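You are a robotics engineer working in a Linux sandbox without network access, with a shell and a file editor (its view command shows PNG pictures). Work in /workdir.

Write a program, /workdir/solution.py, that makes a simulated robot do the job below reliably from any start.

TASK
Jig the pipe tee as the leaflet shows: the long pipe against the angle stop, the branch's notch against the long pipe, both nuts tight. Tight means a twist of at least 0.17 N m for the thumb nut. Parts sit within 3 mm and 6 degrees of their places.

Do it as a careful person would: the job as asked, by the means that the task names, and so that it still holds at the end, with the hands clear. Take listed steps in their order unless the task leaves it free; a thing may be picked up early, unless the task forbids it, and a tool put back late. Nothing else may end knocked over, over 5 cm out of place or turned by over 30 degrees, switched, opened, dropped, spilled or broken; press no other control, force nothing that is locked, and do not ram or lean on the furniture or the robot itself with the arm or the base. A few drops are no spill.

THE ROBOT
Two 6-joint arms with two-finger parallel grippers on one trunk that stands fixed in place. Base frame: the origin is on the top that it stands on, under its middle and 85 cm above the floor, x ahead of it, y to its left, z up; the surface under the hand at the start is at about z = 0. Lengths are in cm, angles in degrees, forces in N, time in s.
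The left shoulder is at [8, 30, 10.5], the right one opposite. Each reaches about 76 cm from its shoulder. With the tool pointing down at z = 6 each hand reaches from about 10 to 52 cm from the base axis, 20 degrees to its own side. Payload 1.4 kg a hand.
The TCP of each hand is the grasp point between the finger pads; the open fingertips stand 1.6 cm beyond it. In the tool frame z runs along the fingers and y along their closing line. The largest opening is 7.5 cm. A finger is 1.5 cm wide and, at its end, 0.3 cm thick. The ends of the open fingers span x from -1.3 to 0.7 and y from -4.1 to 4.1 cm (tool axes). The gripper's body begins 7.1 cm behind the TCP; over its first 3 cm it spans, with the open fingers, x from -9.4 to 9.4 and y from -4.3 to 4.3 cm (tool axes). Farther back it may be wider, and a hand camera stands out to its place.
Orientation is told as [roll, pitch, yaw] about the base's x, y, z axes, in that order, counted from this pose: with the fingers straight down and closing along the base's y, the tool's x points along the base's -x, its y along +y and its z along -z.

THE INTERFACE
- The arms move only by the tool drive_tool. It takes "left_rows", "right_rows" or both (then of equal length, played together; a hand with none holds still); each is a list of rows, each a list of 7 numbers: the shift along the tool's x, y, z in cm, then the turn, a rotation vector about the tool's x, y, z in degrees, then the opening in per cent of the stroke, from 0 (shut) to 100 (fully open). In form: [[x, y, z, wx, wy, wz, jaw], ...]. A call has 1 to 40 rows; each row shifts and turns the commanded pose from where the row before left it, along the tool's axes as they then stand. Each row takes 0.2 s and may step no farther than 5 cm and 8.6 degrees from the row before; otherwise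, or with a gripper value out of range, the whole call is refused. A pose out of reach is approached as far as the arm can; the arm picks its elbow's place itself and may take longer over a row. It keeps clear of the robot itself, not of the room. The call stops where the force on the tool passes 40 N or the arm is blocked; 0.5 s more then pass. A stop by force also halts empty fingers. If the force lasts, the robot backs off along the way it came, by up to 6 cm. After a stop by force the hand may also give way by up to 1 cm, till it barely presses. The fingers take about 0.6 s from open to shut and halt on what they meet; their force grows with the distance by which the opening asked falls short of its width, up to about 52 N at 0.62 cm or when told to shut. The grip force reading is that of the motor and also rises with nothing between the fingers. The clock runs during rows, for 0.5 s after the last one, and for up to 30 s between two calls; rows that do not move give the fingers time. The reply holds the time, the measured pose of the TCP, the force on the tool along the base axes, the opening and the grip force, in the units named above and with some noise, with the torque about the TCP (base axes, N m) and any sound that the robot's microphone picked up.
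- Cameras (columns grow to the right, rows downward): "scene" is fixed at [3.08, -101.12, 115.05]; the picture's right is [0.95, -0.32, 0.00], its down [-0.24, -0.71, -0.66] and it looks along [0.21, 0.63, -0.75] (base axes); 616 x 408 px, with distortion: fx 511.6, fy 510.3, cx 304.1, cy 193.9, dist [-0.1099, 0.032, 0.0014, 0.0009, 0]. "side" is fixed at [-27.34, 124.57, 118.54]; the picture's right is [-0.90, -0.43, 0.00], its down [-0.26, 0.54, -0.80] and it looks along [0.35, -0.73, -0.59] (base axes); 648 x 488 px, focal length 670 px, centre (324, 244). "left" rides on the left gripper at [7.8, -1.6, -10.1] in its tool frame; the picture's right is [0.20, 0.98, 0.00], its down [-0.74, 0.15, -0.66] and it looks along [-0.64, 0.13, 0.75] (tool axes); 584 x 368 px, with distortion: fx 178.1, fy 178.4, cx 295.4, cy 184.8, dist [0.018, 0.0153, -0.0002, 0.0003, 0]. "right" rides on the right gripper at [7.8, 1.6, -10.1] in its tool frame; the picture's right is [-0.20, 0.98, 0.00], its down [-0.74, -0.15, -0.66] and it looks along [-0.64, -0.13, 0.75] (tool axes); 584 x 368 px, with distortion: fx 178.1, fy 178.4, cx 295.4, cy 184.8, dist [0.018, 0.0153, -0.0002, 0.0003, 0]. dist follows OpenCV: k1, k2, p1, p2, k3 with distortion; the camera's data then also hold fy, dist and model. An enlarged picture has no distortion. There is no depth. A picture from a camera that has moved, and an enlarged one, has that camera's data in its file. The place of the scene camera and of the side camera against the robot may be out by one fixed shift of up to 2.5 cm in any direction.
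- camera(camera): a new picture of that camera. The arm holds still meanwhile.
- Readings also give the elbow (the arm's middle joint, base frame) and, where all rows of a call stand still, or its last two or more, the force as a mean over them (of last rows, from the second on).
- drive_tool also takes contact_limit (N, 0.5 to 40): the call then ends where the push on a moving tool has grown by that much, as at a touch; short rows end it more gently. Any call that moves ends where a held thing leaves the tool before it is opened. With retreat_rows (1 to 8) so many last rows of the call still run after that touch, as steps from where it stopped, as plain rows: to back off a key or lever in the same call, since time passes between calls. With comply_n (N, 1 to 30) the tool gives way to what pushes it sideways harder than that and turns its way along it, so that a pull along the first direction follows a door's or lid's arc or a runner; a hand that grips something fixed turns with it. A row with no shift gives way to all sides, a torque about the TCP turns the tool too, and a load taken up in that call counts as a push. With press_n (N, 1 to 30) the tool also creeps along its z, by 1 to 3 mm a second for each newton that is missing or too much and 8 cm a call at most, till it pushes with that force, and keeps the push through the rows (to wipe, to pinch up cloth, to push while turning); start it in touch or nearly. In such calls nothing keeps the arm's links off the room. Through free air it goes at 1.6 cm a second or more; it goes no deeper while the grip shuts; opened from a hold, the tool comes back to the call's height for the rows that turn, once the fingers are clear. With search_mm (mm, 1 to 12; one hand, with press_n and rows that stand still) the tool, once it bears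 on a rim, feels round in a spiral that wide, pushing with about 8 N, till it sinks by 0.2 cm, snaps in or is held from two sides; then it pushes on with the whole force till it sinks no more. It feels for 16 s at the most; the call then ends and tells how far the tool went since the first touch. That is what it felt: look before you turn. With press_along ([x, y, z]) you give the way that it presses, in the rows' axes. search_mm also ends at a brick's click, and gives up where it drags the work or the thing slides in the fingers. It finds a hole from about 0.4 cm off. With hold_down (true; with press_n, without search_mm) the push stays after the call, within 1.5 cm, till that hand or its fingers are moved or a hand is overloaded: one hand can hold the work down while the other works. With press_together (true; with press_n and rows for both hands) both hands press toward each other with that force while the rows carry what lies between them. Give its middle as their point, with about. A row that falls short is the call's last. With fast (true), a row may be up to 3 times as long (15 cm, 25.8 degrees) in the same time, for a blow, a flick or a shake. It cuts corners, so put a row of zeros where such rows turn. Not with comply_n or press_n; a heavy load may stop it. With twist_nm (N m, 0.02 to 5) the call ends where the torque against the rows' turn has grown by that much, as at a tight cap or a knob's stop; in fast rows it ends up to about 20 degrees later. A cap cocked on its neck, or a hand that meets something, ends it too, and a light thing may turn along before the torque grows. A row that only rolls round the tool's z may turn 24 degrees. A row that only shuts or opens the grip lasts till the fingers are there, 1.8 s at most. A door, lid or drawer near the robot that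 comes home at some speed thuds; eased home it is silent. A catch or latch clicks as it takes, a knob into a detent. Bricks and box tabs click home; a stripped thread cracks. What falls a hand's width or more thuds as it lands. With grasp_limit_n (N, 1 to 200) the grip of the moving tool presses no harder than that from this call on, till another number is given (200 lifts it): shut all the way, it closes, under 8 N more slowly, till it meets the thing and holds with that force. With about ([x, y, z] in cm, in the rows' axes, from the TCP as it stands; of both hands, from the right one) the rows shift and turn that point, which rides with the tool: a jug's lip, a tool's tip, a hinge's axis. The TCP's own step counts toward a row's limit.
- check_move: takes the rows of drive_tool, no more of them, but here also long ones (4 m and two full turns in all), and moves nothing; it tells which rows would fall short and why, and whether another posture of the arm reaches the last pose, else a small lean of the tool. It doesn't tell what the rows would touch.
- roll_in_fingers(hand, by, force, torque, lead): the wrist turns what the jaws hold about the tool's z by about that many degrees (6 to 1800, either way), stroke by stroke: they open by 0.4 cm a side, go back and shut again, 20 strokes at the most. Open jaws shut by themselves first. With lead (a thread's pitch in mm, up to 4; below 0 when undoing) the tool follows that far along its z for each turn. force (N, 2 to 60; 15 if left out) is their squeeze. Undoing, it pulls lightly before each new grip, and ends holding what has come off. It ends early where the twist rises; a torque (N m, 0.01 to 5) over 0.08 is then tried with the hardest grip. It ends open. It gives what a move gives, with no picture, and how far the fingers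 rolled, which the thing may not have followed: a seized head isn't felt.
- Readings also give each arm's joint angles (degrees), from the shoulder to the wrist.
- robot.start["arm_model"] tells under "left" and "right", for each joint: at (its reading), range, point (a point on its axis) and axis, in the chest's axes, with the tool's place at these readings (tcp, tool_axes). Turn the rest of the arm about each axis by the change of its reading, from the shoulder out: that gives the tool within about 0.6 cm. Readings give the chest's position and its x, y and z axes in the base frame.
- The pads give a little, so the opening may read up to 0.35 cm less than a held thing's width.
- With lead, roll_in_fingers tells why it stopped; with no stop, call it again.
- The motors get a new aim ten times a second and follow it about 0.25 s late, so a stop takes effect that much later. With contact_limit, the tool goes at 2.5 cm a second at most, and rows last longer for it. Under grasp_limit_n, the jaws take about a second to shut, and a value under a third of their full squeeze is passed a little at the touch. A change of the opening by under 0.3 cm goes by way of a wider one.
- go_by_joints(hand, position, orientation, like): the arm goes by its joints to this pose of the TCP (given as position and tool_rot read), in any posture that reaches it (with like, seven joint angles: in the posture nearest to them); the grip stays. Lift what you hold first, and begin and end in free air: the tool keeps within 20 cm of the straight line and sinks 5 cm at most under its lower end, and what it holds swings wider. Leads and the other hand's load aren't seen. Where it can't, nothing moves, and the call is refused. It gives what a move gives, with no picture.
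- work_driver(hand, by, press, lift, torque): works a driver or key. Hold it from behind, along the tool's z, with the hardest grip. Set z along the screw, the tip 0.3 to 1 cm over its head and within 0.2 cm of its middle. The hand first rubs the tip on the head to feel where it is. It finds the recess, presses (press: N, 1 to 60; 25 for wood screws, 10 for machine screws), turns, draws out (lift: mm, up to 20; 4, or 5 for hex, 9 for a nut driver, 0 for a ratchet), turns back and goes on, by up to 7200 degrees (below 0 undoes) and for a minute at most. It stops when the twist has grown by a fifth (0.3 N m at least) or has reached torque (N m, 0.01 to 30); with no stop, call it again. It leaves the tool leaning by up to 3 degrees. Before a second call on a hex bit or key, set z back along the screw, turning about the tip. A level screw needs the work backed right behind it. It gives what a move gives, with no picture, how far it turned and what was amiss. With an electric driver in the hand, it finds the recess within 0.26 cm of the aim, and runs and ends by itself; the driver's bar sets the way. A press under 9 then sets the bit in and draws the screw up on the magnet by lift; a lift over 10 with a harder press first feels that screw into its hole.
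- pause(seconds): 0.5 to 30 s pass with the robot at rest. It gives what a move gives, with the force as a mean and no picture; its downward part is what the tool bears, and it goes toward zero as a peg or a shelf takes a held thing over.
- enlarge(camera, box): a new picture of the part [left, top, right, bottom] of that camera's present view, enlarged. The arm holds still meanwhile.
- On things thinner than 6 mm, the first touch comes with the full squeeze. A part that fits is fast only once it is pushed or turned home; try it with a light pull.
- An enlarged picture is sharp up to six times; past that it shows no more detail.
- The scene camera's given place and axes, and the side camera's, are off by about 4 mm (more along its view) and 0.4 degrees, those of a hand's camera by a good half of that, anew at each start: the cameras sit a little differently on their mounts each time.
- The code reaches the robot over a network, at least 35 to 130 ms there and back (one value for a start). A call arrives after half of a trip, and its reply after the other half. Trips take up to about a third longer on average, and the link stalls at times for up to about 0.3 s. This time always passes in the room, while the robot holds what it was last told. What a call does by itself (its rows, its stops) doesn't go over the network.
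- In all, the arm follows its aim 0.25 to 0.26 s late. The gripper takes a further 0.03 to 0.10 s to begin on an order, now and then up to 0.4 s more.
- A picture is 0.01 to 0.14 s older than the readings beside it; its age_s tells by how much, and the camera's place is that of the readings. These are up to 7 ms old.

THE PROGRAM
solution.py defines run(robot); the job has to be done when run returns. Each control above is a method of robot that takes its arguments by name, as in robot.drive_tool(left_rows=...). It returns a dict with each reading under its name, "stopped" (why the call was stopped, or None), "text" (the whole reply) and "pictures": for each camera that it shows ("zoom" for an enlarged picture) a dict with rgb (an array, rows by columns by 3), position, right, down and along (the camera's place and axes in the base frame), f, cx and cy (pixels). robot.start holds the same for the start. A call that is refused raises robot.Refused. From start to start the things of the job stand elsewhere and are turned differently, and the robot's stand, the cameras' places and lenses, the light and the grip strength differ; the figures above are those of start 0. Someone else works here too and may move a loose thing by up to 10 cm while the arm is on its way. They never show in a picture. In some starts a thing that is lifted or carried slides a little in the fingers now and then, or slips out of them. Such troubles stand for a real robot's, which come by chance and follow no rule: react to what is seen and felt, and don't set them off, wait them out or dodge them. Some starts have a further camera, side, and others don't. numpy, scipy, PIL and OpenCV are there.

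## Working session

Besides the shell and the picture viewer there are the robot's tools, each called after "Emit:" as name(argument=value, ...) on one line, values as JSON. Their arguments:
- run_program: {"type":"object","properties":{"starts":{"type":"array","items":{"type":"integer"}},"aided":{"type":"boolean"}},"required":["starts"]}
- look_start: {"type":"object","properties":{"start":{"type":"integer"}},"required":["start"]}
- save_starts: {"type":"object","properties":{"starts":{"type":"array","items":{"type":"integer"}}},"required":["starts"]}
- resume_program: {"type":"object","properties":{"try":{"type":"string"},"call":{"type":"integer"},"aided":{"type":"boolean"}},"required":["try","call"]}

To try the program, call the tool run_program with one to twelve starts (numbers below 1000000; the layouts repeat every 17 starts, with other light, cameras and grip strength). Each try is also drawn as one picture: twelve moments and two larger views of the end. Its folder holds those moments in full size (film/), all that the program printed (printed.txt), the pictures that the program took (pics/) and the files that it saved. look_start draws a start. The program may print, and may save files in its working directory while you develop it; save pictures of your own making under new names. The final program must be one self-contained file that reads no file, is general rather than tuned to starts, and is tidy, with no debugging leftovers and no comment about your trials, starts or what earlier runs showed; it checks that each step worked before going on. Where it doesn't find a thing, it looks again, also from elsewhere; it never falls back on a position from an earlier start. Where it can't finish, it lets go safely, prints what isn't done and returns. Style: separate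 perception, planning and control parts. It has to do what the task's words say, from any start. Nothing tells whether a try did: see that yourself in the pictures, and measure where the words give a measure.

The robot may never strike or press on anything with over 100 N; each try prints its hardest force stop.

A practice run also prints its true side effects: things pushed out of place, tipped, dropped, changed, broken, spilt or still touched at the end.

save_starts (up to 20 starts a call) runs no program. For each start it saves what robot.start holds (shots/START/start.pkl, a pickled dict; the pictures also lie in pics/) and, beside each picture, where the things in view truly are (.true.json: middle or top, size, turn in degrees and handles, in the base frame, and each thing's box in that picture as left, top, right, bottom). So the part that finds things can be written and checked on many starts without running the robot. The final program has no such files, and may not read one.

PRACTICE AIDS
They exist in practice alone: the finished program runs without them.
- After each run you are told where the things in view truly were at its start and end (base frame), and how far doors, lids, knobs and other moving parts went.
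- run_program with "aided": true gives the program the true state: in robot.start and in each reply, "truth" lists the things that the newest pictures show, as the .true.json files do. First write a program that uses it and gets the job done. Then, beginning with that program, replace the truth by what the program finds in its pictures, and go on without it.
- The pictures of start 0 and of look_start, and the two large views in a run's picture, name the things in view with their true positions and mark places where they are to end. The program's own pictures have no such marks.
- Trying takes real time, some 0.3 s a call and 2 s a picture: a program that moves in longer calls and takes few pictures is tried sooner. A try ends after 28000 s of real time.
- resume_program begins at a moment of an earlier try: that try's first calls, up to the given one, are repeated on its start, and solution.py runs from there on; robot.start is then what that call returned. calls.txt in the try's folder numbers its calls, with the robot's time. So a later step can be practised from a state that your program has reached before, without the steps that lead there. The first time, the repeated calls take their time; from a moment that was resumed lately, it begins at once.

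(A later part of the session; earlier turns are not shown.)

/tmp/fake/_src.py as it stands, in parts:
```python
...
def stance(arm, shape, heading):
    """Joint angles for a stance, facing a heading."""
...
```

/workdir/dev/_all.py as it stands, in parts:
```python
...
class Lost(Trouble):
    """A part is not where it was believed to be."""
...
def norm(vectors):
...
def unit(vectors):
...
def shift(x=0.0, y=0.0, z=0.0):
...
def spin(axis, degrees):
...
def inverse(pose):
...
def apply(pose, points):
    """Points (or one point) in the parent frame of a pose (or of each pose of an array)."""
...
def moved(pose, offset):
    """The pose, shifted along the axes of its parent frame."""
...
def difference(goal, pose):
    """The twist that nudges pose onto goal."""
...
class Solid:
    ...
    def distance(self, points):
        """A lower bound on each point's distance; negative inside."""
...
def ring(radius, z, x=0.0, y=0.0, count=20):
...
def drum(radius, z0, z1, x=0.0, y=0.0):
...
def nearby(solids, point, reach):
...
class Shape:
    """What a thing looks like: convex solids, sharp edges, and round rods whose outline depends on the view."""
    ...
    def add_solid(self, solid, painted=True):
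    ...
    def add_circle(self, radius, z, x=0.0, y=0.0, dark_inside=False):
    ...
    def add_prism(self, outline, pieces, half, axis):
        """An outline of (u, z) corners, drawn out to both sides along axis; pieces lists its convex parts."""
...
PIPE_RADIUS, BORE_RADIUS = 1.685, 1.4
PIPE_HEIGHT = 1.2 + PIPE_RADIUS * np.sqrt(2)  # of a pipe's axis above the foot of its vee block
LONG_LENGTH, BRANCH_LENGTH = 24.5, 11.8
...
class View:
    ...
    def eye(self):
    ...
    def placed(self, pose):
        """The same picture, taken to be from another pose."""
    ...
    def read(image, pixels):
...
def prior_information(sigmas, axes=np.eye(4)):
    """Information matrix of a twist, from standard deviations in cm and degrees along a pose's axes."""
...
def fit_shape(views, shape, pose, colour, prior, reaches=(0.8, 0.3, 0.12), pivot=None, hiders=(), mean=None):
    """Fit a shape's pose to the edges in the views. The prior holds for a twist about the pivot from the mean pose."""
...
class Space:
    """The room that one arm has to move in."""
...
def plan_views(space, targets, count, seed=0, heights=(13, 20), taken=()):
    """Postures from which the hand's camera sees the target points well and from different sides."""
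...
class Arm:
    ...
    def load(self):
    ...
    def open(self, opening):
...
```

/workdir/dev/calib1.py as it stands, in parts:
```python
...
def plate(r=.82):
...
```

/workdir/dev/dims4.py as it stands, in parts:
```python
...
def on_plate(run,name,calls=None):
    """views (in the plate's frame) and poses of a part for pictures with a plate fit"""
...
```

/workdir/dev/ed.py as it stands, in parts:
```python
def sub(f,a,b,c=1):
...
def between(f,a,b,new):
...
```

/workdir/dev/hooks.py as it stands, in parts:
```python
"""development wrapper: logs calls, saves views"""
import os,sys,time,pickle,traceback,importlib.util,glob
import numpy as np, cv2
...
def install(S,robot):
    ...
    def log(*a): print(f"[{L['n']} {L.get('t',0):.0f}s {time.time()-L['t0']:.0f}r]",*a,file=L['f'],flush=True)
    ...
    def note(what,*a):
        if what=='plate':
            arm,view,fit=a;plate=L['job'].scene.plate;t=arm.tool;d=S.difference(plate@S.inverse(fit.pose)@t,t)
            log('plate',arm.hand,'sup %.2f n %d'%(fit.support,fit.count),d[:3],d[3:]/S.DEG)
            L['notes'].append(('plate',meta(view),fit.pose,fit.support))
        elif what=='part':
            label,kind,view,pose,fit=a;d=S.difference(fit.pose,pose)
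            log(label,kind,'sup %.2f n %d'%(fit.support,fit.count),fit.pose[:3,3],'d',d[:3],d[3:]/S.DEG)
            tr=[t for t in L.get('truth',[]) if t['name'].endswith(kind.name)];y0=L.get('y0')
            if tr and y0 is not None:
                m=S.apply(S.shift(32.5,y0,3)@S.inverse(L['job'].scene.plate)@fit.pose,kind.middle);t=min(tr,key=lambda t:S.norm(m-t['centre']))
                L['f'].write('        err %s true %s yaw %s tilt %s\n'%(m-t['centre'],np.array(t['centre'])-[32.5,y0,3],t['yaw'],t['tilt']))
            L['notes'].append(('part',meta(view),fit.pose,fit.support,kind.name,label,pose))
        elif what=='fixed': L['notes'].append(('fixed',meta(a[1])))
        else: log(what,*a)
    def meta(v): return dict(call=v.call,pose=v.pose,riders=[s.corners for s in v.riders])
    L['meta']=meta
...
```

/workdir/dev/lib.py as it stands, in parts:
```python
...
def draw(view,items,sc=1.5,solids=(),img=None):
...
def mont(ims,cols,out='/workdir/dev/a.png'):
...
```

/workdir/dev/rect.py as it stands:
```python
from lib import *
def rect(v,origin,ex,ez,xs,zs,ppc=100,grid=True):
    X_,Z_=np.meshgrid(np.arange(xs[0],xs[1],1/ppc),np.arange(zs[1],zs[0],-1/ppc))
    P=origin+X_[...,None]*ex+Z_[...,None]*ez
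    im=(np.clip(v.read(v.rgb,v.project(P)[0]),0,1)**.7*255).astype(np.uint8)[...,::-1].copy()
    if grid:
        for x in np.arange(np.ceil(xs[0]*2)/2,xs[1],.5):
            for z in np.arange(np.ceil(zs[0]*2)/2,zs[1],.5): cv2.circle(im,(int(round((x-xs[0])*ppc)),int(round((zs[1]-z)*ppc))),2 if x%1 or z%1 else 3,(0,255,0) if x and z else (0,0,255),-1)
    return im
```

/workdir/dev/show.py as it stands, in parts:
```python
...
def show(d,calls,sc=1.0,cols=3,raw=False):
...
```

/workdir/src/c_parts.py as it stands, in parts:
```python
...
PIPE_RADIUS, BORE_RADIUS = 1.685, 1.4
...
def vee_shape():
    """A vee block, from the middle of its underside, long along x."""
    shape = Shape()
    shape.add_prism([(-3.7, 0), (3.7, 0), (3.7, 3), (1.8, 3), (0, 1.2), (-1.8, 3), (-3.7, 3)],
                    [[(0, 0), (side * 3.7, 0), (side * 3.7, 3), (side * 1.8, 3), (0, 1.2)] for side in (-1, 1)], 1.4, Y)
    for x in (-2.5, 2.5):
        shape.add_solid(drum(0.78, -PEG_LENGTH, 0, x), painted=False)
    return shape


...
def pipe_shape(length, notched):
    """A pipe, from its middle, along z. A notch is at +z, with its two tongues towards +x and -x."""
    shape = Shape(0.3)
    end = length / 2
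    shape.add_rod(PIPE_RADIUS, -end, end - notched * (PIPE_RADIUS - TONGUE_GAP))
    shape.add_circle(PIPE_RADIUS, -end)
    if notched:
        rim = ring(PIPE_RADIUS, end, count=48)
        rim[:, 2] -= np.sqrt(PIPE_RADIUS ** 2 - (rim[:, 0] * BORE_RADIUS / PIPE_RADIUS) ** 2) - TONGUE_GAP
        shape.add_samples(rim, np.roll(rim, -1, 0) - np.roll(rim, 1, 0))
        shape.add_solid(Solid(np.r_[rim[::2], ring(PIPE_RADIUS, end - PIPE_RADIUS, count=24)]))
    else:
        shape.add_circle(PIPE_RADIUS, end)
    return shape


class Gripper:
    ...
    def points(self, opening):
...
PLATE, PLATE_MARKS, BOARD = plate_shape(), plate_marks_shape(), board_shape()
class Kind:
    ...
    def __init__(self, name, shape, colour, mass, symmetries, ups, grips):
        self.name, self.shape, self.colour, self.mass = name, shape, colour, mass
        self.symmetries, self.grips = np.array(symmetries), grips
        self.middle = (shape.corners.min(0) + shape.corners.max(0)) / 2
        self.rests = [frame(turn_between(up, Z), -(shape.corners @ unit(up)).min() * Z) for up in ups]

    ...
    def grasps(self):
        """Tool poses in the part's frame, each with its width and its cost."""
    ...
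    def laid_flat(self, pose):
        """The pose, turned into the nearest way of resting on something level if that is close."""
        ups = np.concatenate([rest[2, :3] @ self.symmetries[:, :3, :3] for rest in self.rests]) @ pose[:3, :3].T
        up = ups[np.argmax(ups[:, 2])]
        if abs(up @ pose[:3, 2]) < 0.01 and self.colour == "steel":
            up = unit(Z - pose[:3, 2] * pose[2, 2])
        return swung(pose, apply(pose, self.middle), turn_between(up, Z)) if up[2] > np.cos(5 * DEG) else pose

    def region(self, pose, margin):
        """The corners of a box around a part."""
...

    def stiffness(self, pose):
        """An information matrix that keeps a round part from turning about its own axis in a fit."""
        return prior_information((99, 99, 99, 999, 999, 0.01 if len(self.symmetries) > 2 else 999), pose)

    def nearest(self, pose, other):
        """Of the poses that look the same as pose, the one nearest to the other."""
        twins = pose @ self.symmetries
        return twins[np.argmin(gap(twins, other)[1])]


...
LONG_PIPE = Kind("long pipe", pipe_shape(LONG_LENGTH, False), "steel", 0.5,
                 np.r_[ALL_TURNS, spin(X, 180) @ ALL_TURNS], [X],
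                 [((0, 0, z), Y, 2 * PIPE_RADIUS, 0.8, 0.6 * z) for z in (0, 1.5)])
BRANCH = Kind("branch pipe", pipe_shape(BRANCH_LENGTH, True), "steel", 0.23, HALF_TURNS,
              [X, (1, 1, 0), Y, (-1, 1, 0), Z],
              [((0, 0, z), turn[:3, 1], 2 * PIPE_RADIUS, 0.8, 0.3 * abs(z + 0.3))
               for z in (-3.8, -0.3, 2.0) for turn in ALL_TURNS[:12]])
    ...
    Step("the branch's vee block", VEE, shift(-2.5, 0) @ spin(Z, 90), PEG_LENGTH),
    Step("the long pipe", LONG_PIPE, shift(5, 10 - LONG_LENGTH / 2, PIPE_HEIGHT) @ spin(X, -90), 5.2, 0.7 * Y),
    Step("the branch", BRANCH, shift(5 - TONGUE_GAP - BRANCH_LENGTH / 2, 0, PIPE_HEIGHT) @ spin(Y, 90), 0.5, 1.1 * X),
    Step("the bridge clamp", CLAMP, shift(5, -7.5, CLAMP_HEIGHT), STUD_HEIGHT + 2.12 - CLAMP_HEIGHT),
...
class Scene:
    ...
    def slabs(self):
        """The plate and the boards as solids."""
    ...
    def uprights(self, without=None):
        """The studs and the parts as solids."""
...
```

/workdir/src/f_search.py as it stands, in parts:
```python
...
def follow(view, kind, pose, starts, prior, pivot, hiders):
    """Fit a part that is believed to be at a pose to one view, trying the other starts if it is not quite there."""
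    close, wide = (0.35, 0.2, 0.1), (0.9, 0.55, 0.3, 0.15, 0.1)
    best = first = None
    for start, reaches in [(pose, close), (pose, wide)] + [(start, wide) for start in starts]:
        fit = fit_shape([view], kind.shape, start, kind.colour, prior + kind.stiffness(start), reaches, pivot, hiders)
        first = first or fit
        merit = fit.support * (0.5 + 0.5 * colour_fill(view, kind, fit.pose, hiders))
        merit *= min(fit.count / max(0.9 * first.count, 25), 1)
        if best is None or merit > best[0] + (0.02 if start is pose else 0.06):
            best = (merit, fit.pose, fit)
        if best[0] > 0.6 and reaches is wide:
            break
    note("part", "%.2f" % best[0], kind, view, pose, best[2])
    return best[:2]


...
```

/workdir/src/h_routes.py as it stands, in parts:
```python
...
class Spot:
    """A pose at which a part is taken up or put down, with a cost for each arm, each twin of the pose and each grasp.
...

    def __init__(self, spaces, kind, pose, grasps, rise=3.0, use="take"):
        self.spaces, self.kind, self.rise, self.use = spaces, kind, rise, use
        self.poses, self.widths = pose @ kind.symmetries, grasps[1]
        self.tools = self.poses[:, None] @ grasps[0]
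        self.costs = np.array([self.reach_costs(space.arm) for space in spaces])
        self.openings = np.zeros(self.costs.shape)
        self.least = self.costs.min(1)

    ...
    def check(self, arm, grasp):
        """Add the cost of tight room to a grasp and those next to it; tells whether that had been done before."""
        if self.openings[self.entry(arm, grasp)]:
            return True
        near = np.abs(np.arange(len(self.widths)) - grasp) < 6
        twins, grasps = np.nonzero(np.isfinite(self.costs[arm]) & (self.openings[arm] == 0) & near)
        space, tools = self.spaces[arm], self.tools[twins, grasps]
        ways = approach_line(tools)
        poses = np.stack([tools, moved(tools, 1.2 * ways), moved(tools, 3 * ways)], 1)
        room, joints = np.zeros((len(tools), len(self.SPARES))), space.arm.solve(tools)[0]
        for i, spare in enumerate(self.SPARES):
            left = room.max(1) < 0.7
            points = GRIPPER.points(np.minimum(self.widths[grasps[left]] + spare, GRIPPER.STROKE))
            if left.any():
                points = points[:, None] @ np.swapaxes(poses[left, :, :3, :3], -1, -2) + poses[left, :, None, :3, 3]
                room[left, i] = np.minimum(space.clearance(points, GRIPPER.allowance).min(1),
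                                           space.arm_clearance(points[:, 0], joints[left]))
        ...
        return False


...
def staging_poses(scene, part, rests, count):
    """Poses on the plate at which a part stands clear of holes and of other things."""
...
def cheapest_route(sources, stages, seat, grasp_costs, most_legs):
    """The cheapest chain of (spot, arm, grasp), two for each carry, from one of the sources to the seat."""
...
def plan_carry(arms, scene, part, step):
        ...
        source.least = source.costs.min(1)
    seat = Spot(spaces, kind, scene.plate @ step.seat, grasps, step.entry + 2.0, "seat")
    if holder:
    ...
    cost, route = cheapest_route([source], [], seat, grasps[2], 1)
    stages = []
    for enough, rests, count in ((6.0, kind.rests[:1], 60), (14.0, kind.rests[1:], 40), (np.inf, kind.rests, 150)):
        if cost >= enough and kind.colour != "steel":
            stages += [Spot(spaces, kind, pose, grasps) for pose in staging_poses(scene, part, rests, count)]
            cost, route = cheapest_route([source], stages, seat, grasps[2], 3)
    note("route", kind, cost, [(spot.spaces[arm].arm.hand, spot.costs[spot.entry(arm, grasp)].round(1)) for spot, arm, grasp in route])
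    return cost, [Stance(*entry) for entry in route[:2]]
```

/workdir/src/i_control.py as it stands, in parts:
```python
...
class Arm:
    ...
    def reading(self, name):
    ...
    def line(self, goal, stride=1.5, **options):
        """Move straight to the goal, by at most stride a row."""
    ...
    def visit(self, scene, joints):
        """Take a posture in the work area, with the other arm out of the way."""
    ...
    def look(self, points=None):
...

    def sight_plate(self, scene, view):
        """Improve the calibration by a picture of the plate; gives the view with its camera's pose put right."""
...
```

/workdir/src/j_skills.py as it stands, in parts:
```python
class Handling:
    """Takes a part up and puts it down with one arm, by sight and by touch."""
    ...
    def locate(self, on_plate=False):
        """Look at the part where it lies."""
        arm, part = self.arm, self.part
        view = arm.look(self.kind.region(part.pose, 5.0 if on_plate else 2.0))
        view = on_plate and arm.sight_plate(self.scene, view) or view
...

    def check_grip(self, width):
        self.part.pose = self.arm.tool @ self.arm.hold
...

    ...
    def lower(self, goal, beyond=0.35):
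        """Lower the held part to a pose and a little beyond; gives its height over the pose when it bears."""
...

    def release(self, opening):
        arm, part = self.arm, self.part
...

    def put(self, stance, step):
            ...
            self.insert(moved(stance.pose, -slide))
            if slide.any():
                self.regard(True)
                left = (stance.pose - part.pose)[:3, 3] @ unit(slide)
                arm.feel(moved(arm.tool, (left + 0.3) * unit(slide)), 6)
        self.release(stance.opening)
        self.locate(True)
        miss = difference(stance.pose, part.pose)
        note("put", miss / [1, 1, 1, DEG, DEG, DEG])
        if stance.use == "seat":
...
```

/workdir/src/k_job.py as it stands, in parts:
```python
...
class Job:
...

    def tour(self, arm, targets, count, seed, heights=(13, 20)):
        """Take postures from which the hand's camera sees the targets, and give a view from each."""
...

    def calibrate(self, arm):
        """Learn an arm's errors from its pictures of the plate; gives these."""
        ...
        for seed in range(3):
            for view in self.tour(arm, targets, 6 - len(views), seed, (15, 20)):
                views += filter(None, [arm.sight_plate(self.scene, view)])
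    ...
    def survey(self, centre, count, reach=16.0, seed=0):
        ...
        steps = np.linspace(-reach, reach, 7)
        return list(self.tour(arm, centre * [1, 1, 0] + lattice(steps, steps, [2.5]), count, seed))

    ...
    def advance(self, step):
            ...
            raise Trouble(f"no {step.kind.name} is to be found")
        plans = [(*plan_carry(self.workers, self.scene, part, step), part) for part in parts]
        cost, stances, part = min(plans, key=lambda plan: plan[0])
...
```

View /workdir/dev/a.png

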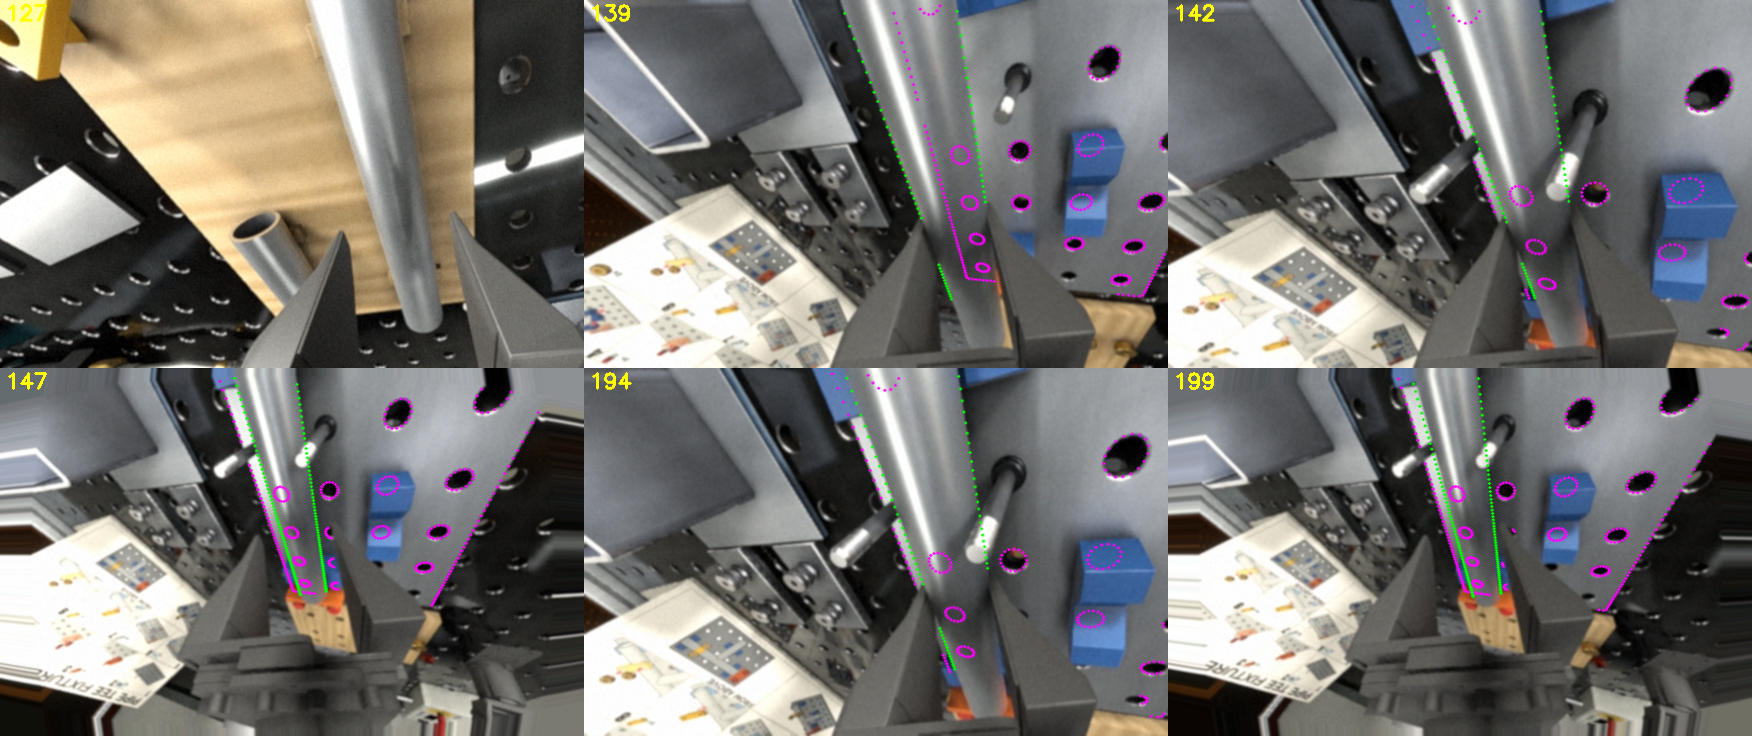

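```bash
cd /workdir; cat dev/dims4.py; cat dev/s_close.py; cat dev/det.py | head -40
```

```text
from rect import *
d='/workdir/runs/011_start0';o=pickle.load(open(d+'/out.pkl','rb'));C={m['call']:(n,p,m) for n,p,m in pickle.load(open(d+'/close.pkl','rb'))}
d2='/workdir/runs/010_start0';o2=pickle.load(open(d2+'/out.pkl','rb'))
def close(k): return view_of(d,C[k][2],o['calls']),C[k][1]
def noted(k,d2=d2,o2=o2):
    n=[n for n in o2['notes'] if n[1]['call']==k and n[0]=='part'][0];return view_of(d2,n[1],o2['calls']),n[2]
def tune(make,th,items,colour,steps=(.06,.03,.015,.008)):
    """items: [view,pose,prior]"""
    def score(th,keep=False):
        sh=make(**th);s=0
        for it in items:
            f=fit_shape([it[0]],sh,it[1],colour,it[2],(.25,.12,.08) if keep else (.08,),apply(it[1],sh.corners.mean(0)));s+=f.support
            if keep: it[1]=f.pose
        return s/len(items)
    for st in steps:
        score(th,True);best=score(th)
        for rep in range(2):
          for k in th:
            for sg in (1,-1):
                while True:
                    t=dict(th);t[k]+=sg*st;s=score(t)
                    if s>best+1e-4: best,th=s,t
                    else: break
        print(round(best,3),{k:round(v,3) for k,v in th.items()},flush=True)
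    return th
if 0:
    def make(rh=.95,rt=.8,zc=5.4,z1=3.0,z0=2.6,rs=.79,zs=.1,rb=1.08):
        s=Shape(.12);s.add_rod(rh,z1,zc);s.add_solid(Solid(np.r_[ring(rh,zc),ring(rt,5.6)]));s.add_circle(rt,5.6);s.add_circle(rh,z1)
        s.add_rod(1.1,z0,z1,painted=False);s.add_circle(rb,z1);s.add_circle(1.1,z0);s.add_rod(rs,zs,z0,painted=False);s.add_circle(rs,zs);return s
    items=[]
    for k in (2,4,6,8):
        v,p=close(k);p=moved(np.eye(4),np.r_[apply(p,PIN.middle)[:2],0]);p=fit_shape([v],make(),p,'red',prior_information((.5,.5,.5,.3,.3,.01)),(.8,.6,.3,.15,.1)).pose
        items.append([v,p,prior_information((.5,.5,.5,.2,.2,.01))])
    for k in (103,105,111,113,116):
        v,p=noted(k)
        if k<110: p=moved(np.eye(4),np.r_[apply(p,[0,0,4.3])[:2],0.1])
        pr=prior_information((.5,.5,.5,.2,.2,.01)) if k<110 else prior_information((.5,.5,.5,3,3,.01),p)
        items.append([v,fit_shape([v],make(),p,'red',pr,(.6,.3,.15,.1)).pose,pr])
    th=tune(make,dict(rh=.95,rt=.8,zc=5.4,z1=3.0,z0=2.6,rs=.79,zs=.1,rb=1.08),items,'red')
    for it in items: print(it[1][:3,3],it[1][:2,2]/DEG)
    mont([draw(it[0],[(make(**th),it[1])],1.0) for it in items],3)
def on_plate(run,name,calls=None):
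    """views (in the plate's frame) and poses of a part for pictures with a plate fit"""
    d='/workdir/runs/'+run;o=pickle.load(open(d+'/out.pkl','rb'));out=[]
    for a,b in zip(o['notes'],o['notes'][1:]):
        if a[0]=='plate' and b[0]=='part' and b[4]==name and a[1]['call']==b[1]['call'] and (calls is None or a[1]['call'] in calls):
            v=view_of(d,a[1],o['calls']);v=v.placed(inverse(a[2])@v.pose);out.append((v,v.pose@inverse(b[1]['pose'])@b[2],a[1]['call']))
    return out
import pickle
sc=job.scene;rng=np.random.default_rng(0);out=[]
def low_views(arm,target,n,elev,dist,az=None):
    sp=Space(sc,arm);N=60000
    pos=target+rng.uniform((-22,-22,0),(22,22,14),(N,3))
    tools=aimed(arm.calibration.base,pos,*rng.uniform((-30,-110,-50),(70,110,50),(N,3)).T)
    cam=tools@arm.mount;loc=apply(inverse(cam),target);d=norm(loc);el=np.degrees(np.arcsin((cam[:,2,3]-target[2])/d))
    ok=(d>dist[0])&(d<dist[1])&(el>elev[0])&(el<elev[1])&(loc[:,2]>0.8*d)&(loc[:,1]<0.05*d)
    if az is not None: ok&=unit(cam[:,:2,3]-target[:2])@unit(az[:2])>0.6
    tools=tools[ok];j,m=arm.solve(tools);tools,j=tools[m>5],j[m>5]
    if not len(j): return []
    room,_,ex=sp.room(tools,j);tools,j=tools[(room>1.2)&(ex<6)],j[(room>1.2)&(ex<6)]
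    eye=(tools@arm.mount)[:,:3,3]
    free=[not any(s.blocks(e,target[None]+[[0,0,0],[0,0,-1.]]).any() for p in sc.parts if norm(p.middle-target)>(7 if p.kind is BRANCH else 1) for s in p.solids()) and not any(s.blocks(e,target[None]+[0,0,-.5]).any() for s in sc.slabs()) for e in eye]
    j,eye=j[free],eye[free]
    if not len(j): return []
    ch=[np.argmin(eye[:,2])]
    while len(ch)<n: ch.append(np.argmax(norm(eye[:,None]-eye[ch]).min(1)))
    return j[ch]
L_,R_=job.arms
P=lambda k,i=0:sorted([p for p in sc.parts if p.kind is k],key=lambda p:p.middle[2]-p.middle[0]*.01)[i]
for arm,part,n in ((L_,P(PIN,0),2),(L_,P(PIN,1),2),(L_,P(NUT,0),3),(L_,P(VEE,0),2),(R_,P(CLAMP),3),(R_,P(BRANCH),4)):
    t=part.middle;az=None
    if part.kind is BRANCH: t=t+5.5*unit(part.pose[:3,2]*np.sign(part.pose[0,2]))
    js=low_views(arm,t,n,(5,38),(8,16));log(part.kind,len(js))
    for j in js:
        try: arm.visit(sc,j)
        except Trouble as e: log(e);continue
        v=arm.look(part.kind.region(part.pose,0.6) if part.kind is not BRANCH else t+lattice(*[(-2.2,2.2)]*3))
        out.append((part.kind.name,part.pose,L['meta'](v)));log('pic',part.kind)
pickle.dump(out,open('close.pkl','wb'))
from lib import *
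import _all
COUNTS=[(k,sum(s.kind is k for s in STEPS)) for k in (STOP,VEE,PIN,CLAMP,NUT,LONG_PIPE,BRANCH)]
NAMES={'branch pipe':'notched branch pipe'}
def load_run(s):
    d=run_dir(s);o=pickle.load(open(d+'/out.pkl','rb'));vs=[]
    for n in o['notes']:
        if n[0]=='plate' and n[3]>.6:
            v=view_of(d,n[1],o['calls']);vs.append(v.placed(o['plate']@inverse(n[2])@v.pose))
    plate=orient_plate(vs,o['plate'])
    vs+=[view_of(d,m,o['calls']) for m in sum(o['survey'],[])+o.get('over',[])]
    sc=Scene(plate);sc.boards=o['boards'];return o,sc,vs
def truth_of(n):
    th={}
    for c in ('scene','side','left','right'):
        for t in json.load(open(f'/workdir/shots/{n%17}/pics/000_{c}.true.json'))['things']: th[(t['name'],str(t.get('centre')))]=t
    return list(th.values())
Y0={0:-9,1:6,2:1,3:-9,4:-9,5:21,6:-4,7:11,8:-9,9:1,10:31,11:-9,12:-9,13:1,14:6,15:-9,16:41}
def report(s,sc):
    T=shift(32.5,Y0[s%17],3)@inverse(sc.plate);tr=truth_of(s);out=[]
    for p in sc.parts:
        m=apply(T,p.middle);c=[t for t in tr if t['name']==NAMES.get(p.kind.name,p.kind.name)]
        t=min(c,key=lambda t:norm(m-t['centre']));e=m-t['centre']
        out.append(f"{p.kind.name.split()[0]}{'!!' if norm(e)>1 else ''}({e[0]:.1f} {e[1]:.1f} {e[2]:.1f})")
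    return f'{len(sc.parts)} '+' '.join(out)
if __name__=='__main__':
  verbose='-v' in sys.argv
  for s in [int(a) for a in sys.argv[1:] if a[0]!='-']:
    o,sc,vs=load_run(s);t0=time.time()
    if verbose:_all.note=lambda *a:print('  ',*a)
    pts=np.concatenate([b.corners for b in sc.slabs()]);lo,hi=pts.min(0)-12,pts.max(0)+12
    sc.boards=find_boards(vs,lo,hi);t1=time.time()
    H=Hull(vs,lo,hi,{k.colour for k in KINDS},sc.slabs());t2=time.time()
    for k,n in COUNTS: sc.parts+=find_parts(vs,H,k,n,sc)[0]
    print(s,report(s,sc),[b[2,3].round(2) for b in sc.boards],'t %.1f %.1f %.1f'%(t1-t0,t2-t1,time.time()-t2))
    ims=[cv2.resize(draw(v,[(p.kind.shape,p.pose) for p in sc.parts]+[(BOARD,b,(255,0,255)) for b in sc.boards],1),(584,368)) for v in [view_of(run_dir(s),m,o['calls']) for m in sum(o['survey'],[])]]
    mont(ims,3)
```

```bash
cd /workdir/dev; cat > t.py <<'E'
from dims4 import *
import re
# vee pictures with truth: plate-anchored where possible
d='/workdir/runs/014_start0';o=pickle.load(open(d+'/out.pkl','rb'))
items=[]
for v,p,c in on_plate('014_start0','vee block'):
    tr=[t for k in range(c) for t in o['calls'][k][2].get('truth',[]) if k==c-1 and t['name']=='vee block']
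    t=min(tr,key=lambda t:norm(apply(p,VEE.middle)-(np.array(t['centre'])-[32.5,-9,3])))
    items.append([v,p,prior_information((.5,.5,.5,.5,.5,2)),np.array(t['centre'])-[32.5,-9,3],c])
def make(hx=3.7,hy=1.4,top=3.,nx=1.8,nz=1.2,bot=0.):
    s=Shape();s.add_prism([(-hx,bot),(hx,bot),(hx,top),(nx,top),(0,nz),(-nx,top),(-hx,top)],[[(0,bot),(sd*hx,bot),(sd*hx,top),(sd*nx,top),(0,nz)] for sd in(-1,1)],hy,Y)
    for x in (-2.5,2.5): s.add_solid(drum(.78,-1.2,bot,x),painted=False)
    return s
def rep(th):
    out=[]
    for it in items:
        f=fit_shape([it[0]],make(**th),it[1],'blue',it[2],(.3,.15,.1));out.append(np.r_[it[4],apply(f.pose,[0,0,.9])-it[3],f.support])
    print(np.array(out))
th=dict(hx=3.7,hy=1.4,top=3.,nx=1.8,nz=1.2,bot=0.)
rep(th)
# poses pinned to truth
for it in items: it[1]=moved(it[1],it[3]-apply(it[1],[0,0,.9]))
its=[[it[0],it[1],prior_information((.012,.012,.012,.3,.3,.5))] for it in items]
def tune2(th):
    def score(th):
        sh=make(**th);return np.mean([fit_shape([it[0]],sh,it[1],'blue',it[2],(.1,),apply(it[1],[0,0,.9])).support for it in its])
    best=score(th)
    for st in (.04,.02,.01):
        for r in range(2):
          for k in th:
            for sg in(1,-1):
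                while True:
                    t=dict(th);t[k]+=sg*st;s=score(t)
                    if s>best+1e-4: best,th=s,t
                    else: break
        print(best,{k:round(v,3) for k,v in th.items()})
    return th
th=tune2(th);rep(th)
mont([draw(it[0],[(make(**th),it[1])],1.0) for it in items[:9]],3)
E
python t.py
```

```text
[[ 39.     0.18   0.02  -0.28   0.7 ]
 [ 42.     0.15   0.03  -0.22   0.69]
 [ 46.     0.14   0.01  -0.21   0.68]
 [ 52.     0.2   -0.02  -0.07   0.58]
 [ 65.     0.07   0.06  -0.11   0.8 ]
 [ 67.     0.09   0.06  -0.11   0.77]
 [ 72.     0.06   0.07  -0.07   0.8 ]
 [ 88.     0.11   0.04  -0.18   0.66]
 [ 90.     0.2   -0.05  -0.24   0.64]
 [ 95.     0.06   0.01  -0.17   0.67]
 [111.     0.03  -0.06  -0.12   0.85]
 [113.     0.07  -0.12  -0.14   0.82]
 [118.     0.06  -0.19  -0.23   0.77]]
0.6680746088923856 {'hx': 3.62, 'hy': 1.4, 'top': 2.92, 'nx': 1.8, 'nz': 1.16, 'bot': -0.12}
0.6713057194876442 {'hx': 3.64, 'hy': 1.4, 'top': 2.9, 'nx': 1.8, 'nz': 1.16, 'bot': -0.12}
0.6778150328797382 {'hx': 3.64, 'hy': 1.39, 'top': 2.92, 'nx': 1.8, 'nz': 1.16, 'bot': -0.12}
[[ 39.     0.01   0.    -0.11   0.71]
 [ 42.    -0.03   0.01  -0.07   0.69]
 [ 46.    -0.05  -0.    -0.06   0.68]
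 [ 52.     0.15  -0.03   0.03   0.56]
 [ 65.     0.04   0.     0.1    0.79]
 [ 67.     0.06  -0.     0.1    0.77]
 [ 72.     0.03   0.01   0.15   0.79]
 [ 88.     0.03   0.05   0.01   0.68]
 [ 90.     0.13  -0.03  -0.05   0.64]
 [ 95.    -0.01   0.02   0.05   0.68]
 [111.     0.02   0.02   0.02   0.84]
 [113.     0.06  -0.04  -0.     0.81]
 [118.     0.05  -0.08  -0.05   0.78]]
```

View /workdir/dev/a.png

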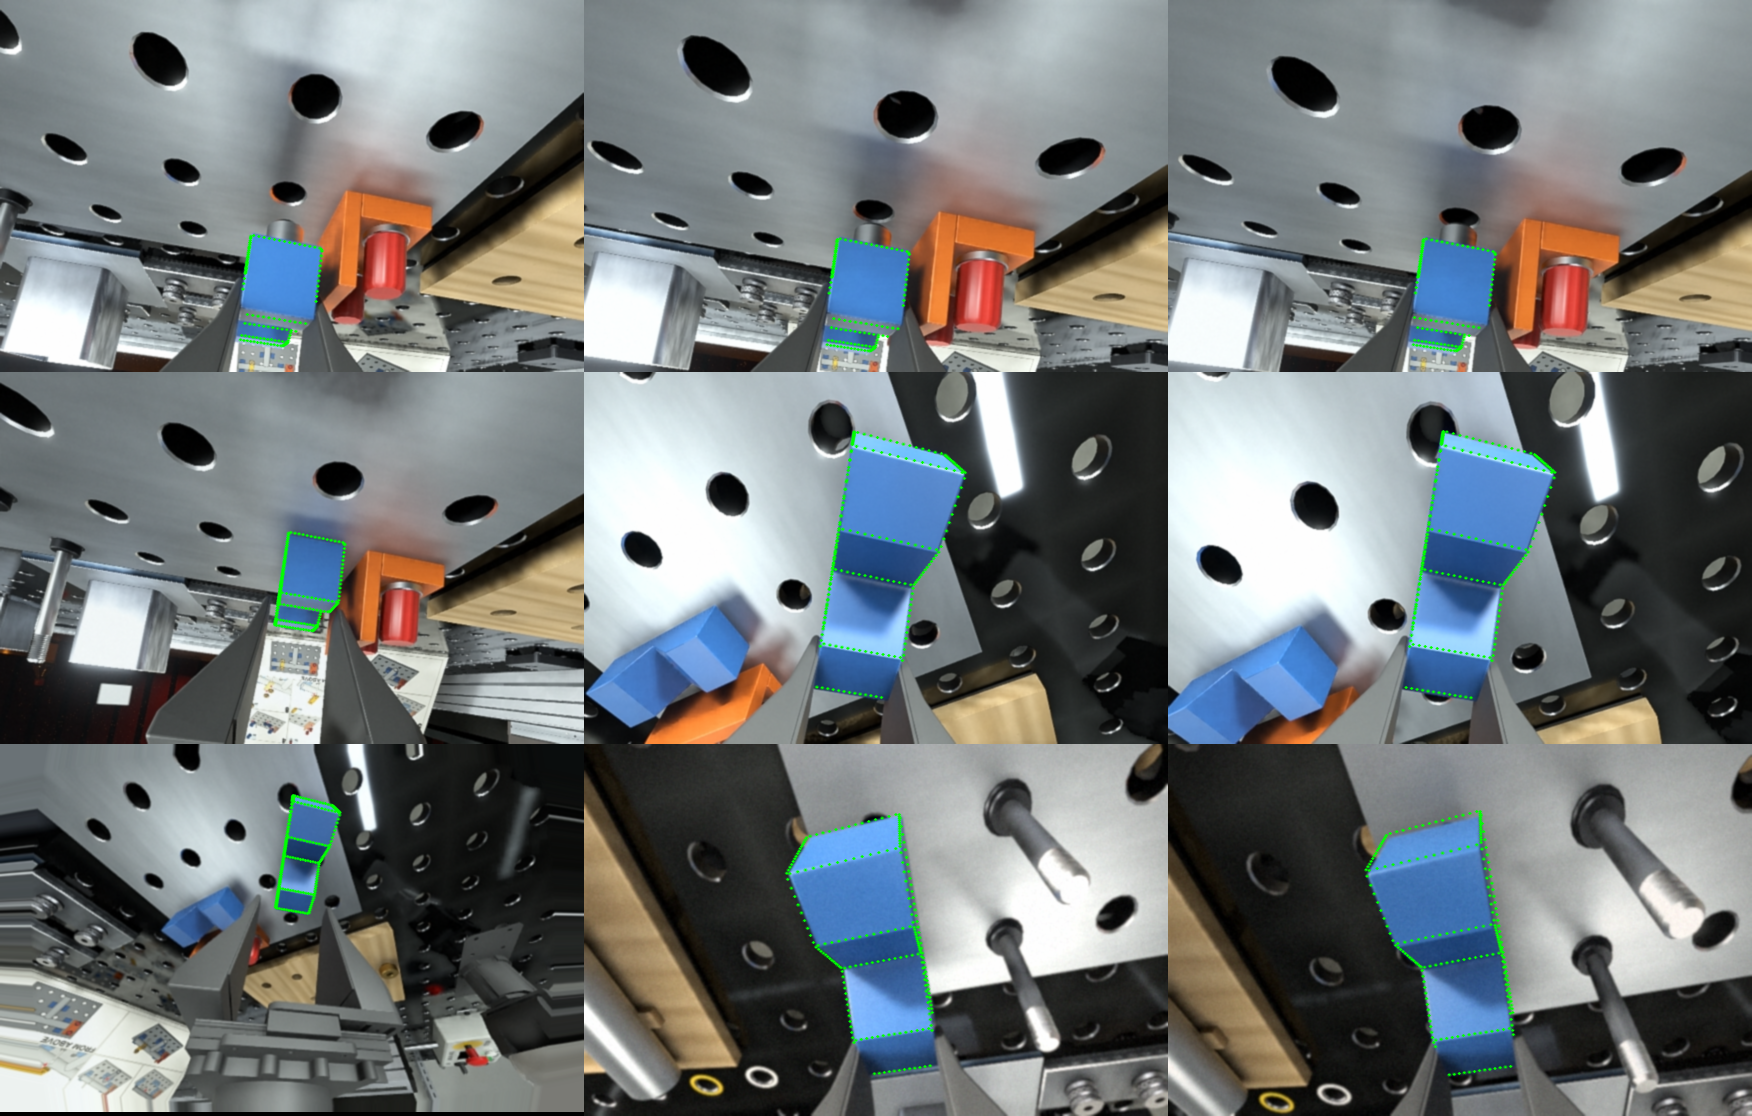

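```bash
cd /workdir/dev; cat > t.py <<'E'
from ed import *
between('c_parts.py','    shape.add_prism([(-3.7, 0), (3.7, 0), (3.7, 3)','    for x in (-2.5, 2.5):\n        shape.add_solid(drum(0.78','''    half = [(3.64, 0), (3.64, 2.97), (1.8, 2.97), (0, 1.19)]
    other = [(-u, z) for u, z in half]
    shape.add_prism(half + other[-2::-1], [half + [(0, 0)], other + [(0, 0)]], 1.385, Y)
''')
sub('c_parts.py','5.2, 0.7 * Y)','5.2, 1.3 * Y)')
sub('c_parts.py','0.5, 1.1 * X)','0.5, 1.5 * X)')
sub('c_parts.py','''    shape.add_circle(PIPE_RADIUS, -end)
    if notched:''','''    shape.spacing = 0.12
    shape.add_circle(PIPE_RADIUS, -end)
    if notched:''')
sub('c_parts.py','''        rim = ring(PIPE_RADIUS, end, count=48)''','''        rim = ring(PIPE_RADIUS, end, count=96)''')
sub('c_parts.py','rim[::2]','rim[::4]')
sub('c_parts.py','''        shape.add_circle(PIPE_RADIUS, end)
    return shape''','''        shape.add_circle(PIPE_RADIUS, end)
    shape.spacing = 0.3
    return shape''')
sub('c_parts.py','''        self.symmetries, self.grips = np.array(symmetries), grips
''','''        self.symmetries, self.grips = np.array(symmetries), grips
        self.is_pipe = colour == "steel"
''')
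sub('c_parts.py','and self.colour == "steel":','and self.is_pipe:')
between('c_parts.py','    def stiffness(self, pose):','    def nearest(','''    def stiffness(self, pose, ends_in_view=True):
        """An information matrix that keeps a fit from the motions that the pictures do not show."""
        blind = self.is_pipe and not ends_in_view
        return prior_information((99, 99, 0.01 if blind else 99, 999, 999,
                                  0.01 if blind or len(self.symmetries) > 2 else 999), pose)

''')
sub('f_search.py','prior + kind.stiffness(start), reaches','prior + kind.stiffness(start, False), reaches')
sub('f_search.py','''        if best[0] > 0.6 and reaches is wide:
            break''','''        if best[0] > 0.6 and reaches is wide or best[0] > 0.45 and kind.is_pipe:
            break''')
open('../src/f_search.py','a').write('''

def study_pipe(views, scene, part):
    """How convincingly views of its ends show a pipe, and its pose, trying a notch at either end and at every roll."""
    kind, hiders = part.kind, nearby(scene.slabs() + scene.uprights(part), part.middle, 22)
    prior = prior_information((0.5, 0.5, 0.2, 0.5, 0.5, 4))
    pose = kind.laid_flat(part.pose)
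    pose = fit_shape(views, kind.shape, pose, kind.colour, prior + kind.stiffness(pose, False), hiders=hiders).pose
    turns = [np.eye(4)] if kind is LONG_PIPE else (spin(X, [0, 180])[:, None] @ spin(Z, np.arange(0, 180, 30))).reshape(-1, 4, 4)
    prior = prior_information((0.08, 0.08, 0.6, 0.4, 0.4, 15), pose) + kind.stiffness(pose)
    fits = [fit_shape(views, kind.shape, pose @ shift(z=along) @ turn, kind.colour, prior, (0.6, 0.3, 0.15), hiders=hiders)
            for turn in turns for along in (-0.8, 0, 0.8)]
    best = max(fits, key=lambda fit: fit.support)
    note("study", kind, views, part.pose, best, fits)
    return best.support, best.pose
''')
# routes
sub('h_routes.py','rise=3.0, use="take"):\n        self.spaces, self.kind, self.rise, self.use = spaces, kind, rise, use','rise=3.0, use="take", slide=np.zeros(3)):\n        self.spaces, self.kind, self.rise, self.use, self.slide = spaces, kind, rise, use, slide')
sub('h_routes.py','''        poses = np.stack([tools, moved(tools, 1.2 * ways), moved(tools, 3 * ways)], 1)
''','''        offsets = [0 * ways, 1.2 * ways, 3 * ways] + [-self.slide * share for share in (0.5, 1.2) if self.slide.any()]
        poses = np.stack([moved(tools, offset) for offset in offsets], 1)
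''')
sub('h_routes.py','step.entry + 2.0, "seat")','step.entry + 2.0, "seat", scene.plate[:3, :3] @ step.slide)')
between('h_routes.py','    stages = []\n','    note("route"','''    stages = []
    if kind is BRANCH and cost > 6.0:  # its vee block is the one place where it can be left and taken anew
        rolled = scene.plate @ moved(step.seat, -1.1 * X) @ spin(Z, np.arange(0, 180, 15))
        cost, route = cheapest_route([source], [Spot(spaces, kind, pose, grasps) for pose in rolled], seat, grasps[2], 3)
    for enough, rests, count in ((6.0, kind.rests[:1], 60), (14.0, kind.rests[1:], 40), (np.inf, kind.rests, 150)):
        if cost >= enough and not kind.is_pipe:
            stages += [Spot(spaces, kind, pose, grasps) for pose in staging_poses(scene, part, rests, count)]
            cost, route = cheapest_route([source], stages, seat, grasps[2], 3)
''')
# tour moves to the arm
between('k_job.py','    def tour(self, arm','    def calibrate(','')
sub('k_job.py','self.tour(arm, targets,','arm.tour(self.scene, targets,')
sub('k_job.py','self.tour(arm, centre','arm.tour(self.scene, centre')
sub('i_control.py','    def sight_plate(','''    def tour(self, scene, targets, count, seed=0, heights=(13, 20), region=None):
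        """Take postures from which the camera sees the targets, and give a view from each (of a region, if given)."""
        for joints in plan_views(Space(scene, self), targets, count, seed, heights):
            try:
                self.visit(scene, joints)
            except Trouble as trouble:
                note("tour", trouble)
                continue
            yield self.look(targets if region is None else region)

    def sight_plate(''')
sub('j_skills.py','    def check_grip(','''    def study(self):
        """Look at the ends of a pipe, which the views from close by do not show."""
        arm, part = self.arm, self.part
        ends = apply(part.pose, self.kind.shape.points[::12])
        views = []
        for view in arm.tour(self.scene, ends, 2, heights=(11, 19), region=self.kind.region(part.pose, 1.5)):
            if self.scene.slabs()[0].distance(part.middle) < 4:
                arm.sight_plate(self.scene, arm.look(apply(self.scene.plate, PLATE.points)))
            views.append(view.placed(arm.camera))
        merit, pose = study_pipe(views, self.scene, part)
        if merit < self.CONVINCING - 0.1:
            raise Lost(part)
        part.pose = pose

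    def check_grip(''')
between('j_skills.py','    def release(','        arm, part = self.arm, self.part\n        part.pose = arm.tool','''    def slide(self, goal, way):
        """Slide the held pipe along its vee blocks until it touches."""
        arm = self.arm
        arm.line(moved(arm.tool, 0.25 * Z), 0.15)
        for turn in range(5):
            left = (goal - arm.tool @ arm.hold)[:3, 3] @ way
            stopped = arm.line(moved(arm.tool, (max(left, 0) + 0.5) * way), 0.3, contact_limit=3 + 5 * self.kind.mass)
            now = (goal - arm.tool @ arm.hold)[:3, 3] @ way
            note("slide", "%.2f %.2f" % (left, now), bool(stopped), arm.reading("contact_force"), (arm.tool @ arm.hold - goal)[2, 3])
            if now > left - 0.1 or now < -self.kind.mass * 2:
                break
        self.lower(goal, 0.2)

    def release(self, opening):
''')
between('j_skills.py','            if slide.any():','        miss = difference(stance.pose, part.pose)','''            if slide.any():
                self.slide(stance.pose, unit(slide))
        self.release(stance.opening)
        if self.kind.is_pipe:
            self.study()
        else:
            self.locate(True)
''')
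sub('k_job.py','''        plans = [(*plan_carry''','''        if step.kind.is_pipe and not holder:
            arm = min(self.workers, key=lambda arm: norm(arm.calibration.base - parts[0].middle))
            Handling(arm, self.scene, parts[0]).study()
        plans = [(*plan_carry''')
s=open('hooks.py').read()
s=s.replace("""        elif what=='fixed':""","""        elif what=='study':
            kind,views,pose,fit,fits=a
            log('study',kind,'sup %.2f n %d'%(fit.support,fit.count),fit.pose[:3,3],'axis',fit.pose[:3,2],'x',fit.pose[:3,0],np.array(sorted([f.support for f in fits])[::-3][:6]))
            truth_line(kind,fit.pose);L['notes'].append(('study',meta(views[0]),[meta(v) for v in views],kind.name,pose,fit.pose,L['job'].scene.plate))
        elif what=='trouble':
            log(what,*a);L['troubles']=L.get('troubles',0)+1
            if L['troubles']>json.load(open('/workdir/dev/cfg.json')).get('troubles',3): raise RuntimeError('too many troubles')
        elif what=='fixed':""")
i=s.index("            tr=[t for t in L.get('truth'");j=s.index("            L['notes'].append(('part'")
s=s[:i]+"            truth_line(kind,fit.pose)\n"+s[j:]
s=s.replace("    def meta(v):","""    def truth_line(kind,pose):
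        tr=[t for t in L.get('truth',[]) if t['name'].endswith(kind.name)];y0=L.get('y0')
        if tr and y0 is not None:
            m=S.apply(S.shift(32.5,y0,3)@S.inverse(L['job'].scene.plate)@pose,kind.middle);t=min(tr,key=lambda t:S.norm(m-t['centre']))
            L['f'].write('        err %s true %s yaw %s tilt %s\\n'%(m-t['centre'],np.array(t['centre'])-[32.5,y0,3],t['yaw'],t['tilt']))
    def meta(v):""").replace('import os,sys','import json,os,sys')
open('hooks.py','w').write(s)
E
python t.py; python plan.py 0 3 16 2>&1 | cut -c1-250; grep -n "408\.[0-9] s\|407\.[0-9] s" ../runs/014_start0/calls.txt; ls ../runs/014_start0
```

```text
0 ang:L0.1[8,8] loc:L0.3[15,15] loc:L0.6[8,8] vee:L6.1[38,38] vee:L4.9[0,0]R1.8[8,8] vee:L1.4[15,15] lon:R0.2[0,15] bra:R1.1[0,0] bri:R1.2[15,15] thu:R2.7[15,15] thu:R3.1[23,23] 5s
3 ang:L0.7[8,8] loc:L0.3[15,15] loc:L0.6[8,8] vee:L7.3[0,0]R4.2[0,0] vee:R5.9[38,38] vee:L0.6[8,8] lon:R0.2[0,15] bra:R1.1[0,0] bri:R1.2[15,15] thu:R1.6[15,15] thu:L4.3[0,0]R0.9[8,8] 29s
16 ang:L4.0[15,15]L0.0[8,8] loc:L0.4[15,15] loc:L0.9[15,15] vee:L6.9[38,38] vee:L2.6[15,15] vee:NONE lon:L0.2[0,15] bra:L1.1[0,0] bri:L7.8[0,0]L1.1[8,8] thu:L0.1[8,8] thu:L0.1[8,8] 7s
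242:242 408.1 s drive_tool
243:243 408.2 s enlarge
_src.py
calls.txt
film
film.png
log.txt
out.pkl
pics
printed.txt
solution.py
state_256.10.pkl
state_299.30.pkl
state_370.40.pkl
state_408.10.pkl
```

```bash
cd /workdir; cat dev/cfg.json; grep -n "def slide\|def study\|def tour" src/*.py; ls runs | tail -5
```

```text
{"until":9}
src/f_search.py:260:def study_pipe(views, scene, part):
src/i_control.py:198:    def tour(self, scene, targets, count, seed=0, heights=(13, 20), region=None):
src/j_skills.py:21:    def study(self):
src/j_skills.py:120:    def slide(self, goal, way):
010_start13
011_start0
012_start0
013_start0
014_start0
```

Emit:
resume_program(try="014_start0", call=242, aided=true)

```text
start 0: the program ran to its end; ended at 707 s after 163 calls; force stops 0; side effects: none; picture: runs/015_start0/film.png
truly, at the start (base frame, cm): vee block middle [41.0, 26.0, 3.0], turned -90.0 degrees; vee block middle [41.5, 33.7, 2.1], turned -176.0 degrees; vee block middle [29.0, 26.0, 3.0], turned -90.0 degrees; angle stop middle [22.6, 26.0, 4.4], turned -90.0 degrees; locking pin middle [38.7, 9.2, 2.8], turned -23.0 degrees; locking pin middle [19.1, 8.2, 2.8], turned -180.0 degrees; long pipe middle [33.4, -38.0, 3.3], turned -98.0 degrees; notched branch pipe middle [37.9, -48.2, 3.3], turned -98.0 degrees; bridge clamp middle [19.9, -47.8, 2.6], turned -66.0 degrees; thumb nut middle [26.1, 18.5, 2.9], turned -171.0 degrees; thumb nut middle [21.3, 18.8, 2.9], turned -147.0 degrees; tooling board middle [32.5, 21.5, 1.1], turned -90.0 degrees; pipe board middle [32.7, -43.0, 1.2], turned -98.0 degrees; hollow metal block middle [59.2, -20.9, 5.6], turned -90.0 degrees; fixture plate middle [32.5, -9.0, 5.3], turned -90.0 degrees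; steel base plate middle [59.4, -20.8, 0.4], turned -90.0 degrees
truly, at the end (base frame, cm): vee block middle [37.5, -1.5, 3.9], turned 0.0 degrees; vee block middle [37.5, -21.5, 3.9], turned 180.0 degrees; vee block middle [30.0, -9.0, 3.9], turned -90.0 degrees; angle stop middle [37.6, 3.2, 5.3], turned 0.0 degrees; locking pin middle [35.0, 3.5, 4.4], turned -11.0 degrees; locking pin middle [40.0, 3.5, 4.4], turned 14.0 degrees; long pipe middle [37.5, -11.2, 6.6], turned 0.0 degrees; notched branch pipe middle [30.5, -9.0, 6.6], turned -90.0 degrees; bridge clamp middle [19.9, -47.8, 2.6], turned -66.0 degrees; thumb nut middle [26.1, 18.5, 2.9], turned -171.0 degrees; thumb nut middle [21.3, 18.8, 2.9], turned -147.0 degrees; emergency stop knob middle [9.0, 53.4, 8.2], slid to 0.0 (shut 0.0, open 0.7); fixture plate middle [32.5, -9.0, 5.3], turned -90.0 degrees; knurled fixture pin middle [55.0, -10.0, 0.9], turned -19.0 degrees; hollow metal block middle [59.2, -20.9, 5.6], turned -90.0 degrees; flat fixture stop middle [55.0, -7.2, 0.6], turned -90.0 degrees
truly, parts that move: axis carriage slides from 0 (shut) to 1300 (open) mm: 0 at the start, 0 to 0 on the way, 0 at the end; emergency stop knob slides from 0 (shut) to 7 (open) mm: 0 at the start, 0 to 0 on the way, 0 at the end; axis far button slides from 0 (shut) to 4 (open) mm: -0 at the start, -0 to -0 on the way, -0 at the end; axis home button slides from 0 (shut) to 4 (open) mm: -0 at the start, -0 to -0 on the way, -0 at the end
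oks.py", line 47, in note
    if L['troubles']>json.load(open('/workdir/dev/cfg.json')).get('troubles',3): raise RuntimeError('too many troubles')
                                                                                 ^^^^^^^^^^^^^^^^^^^^^^^^^^^^^^^^^^^^^^^
RuntimeError: too many troubles

real 522.8201777935028 cpu 60.906036348
```

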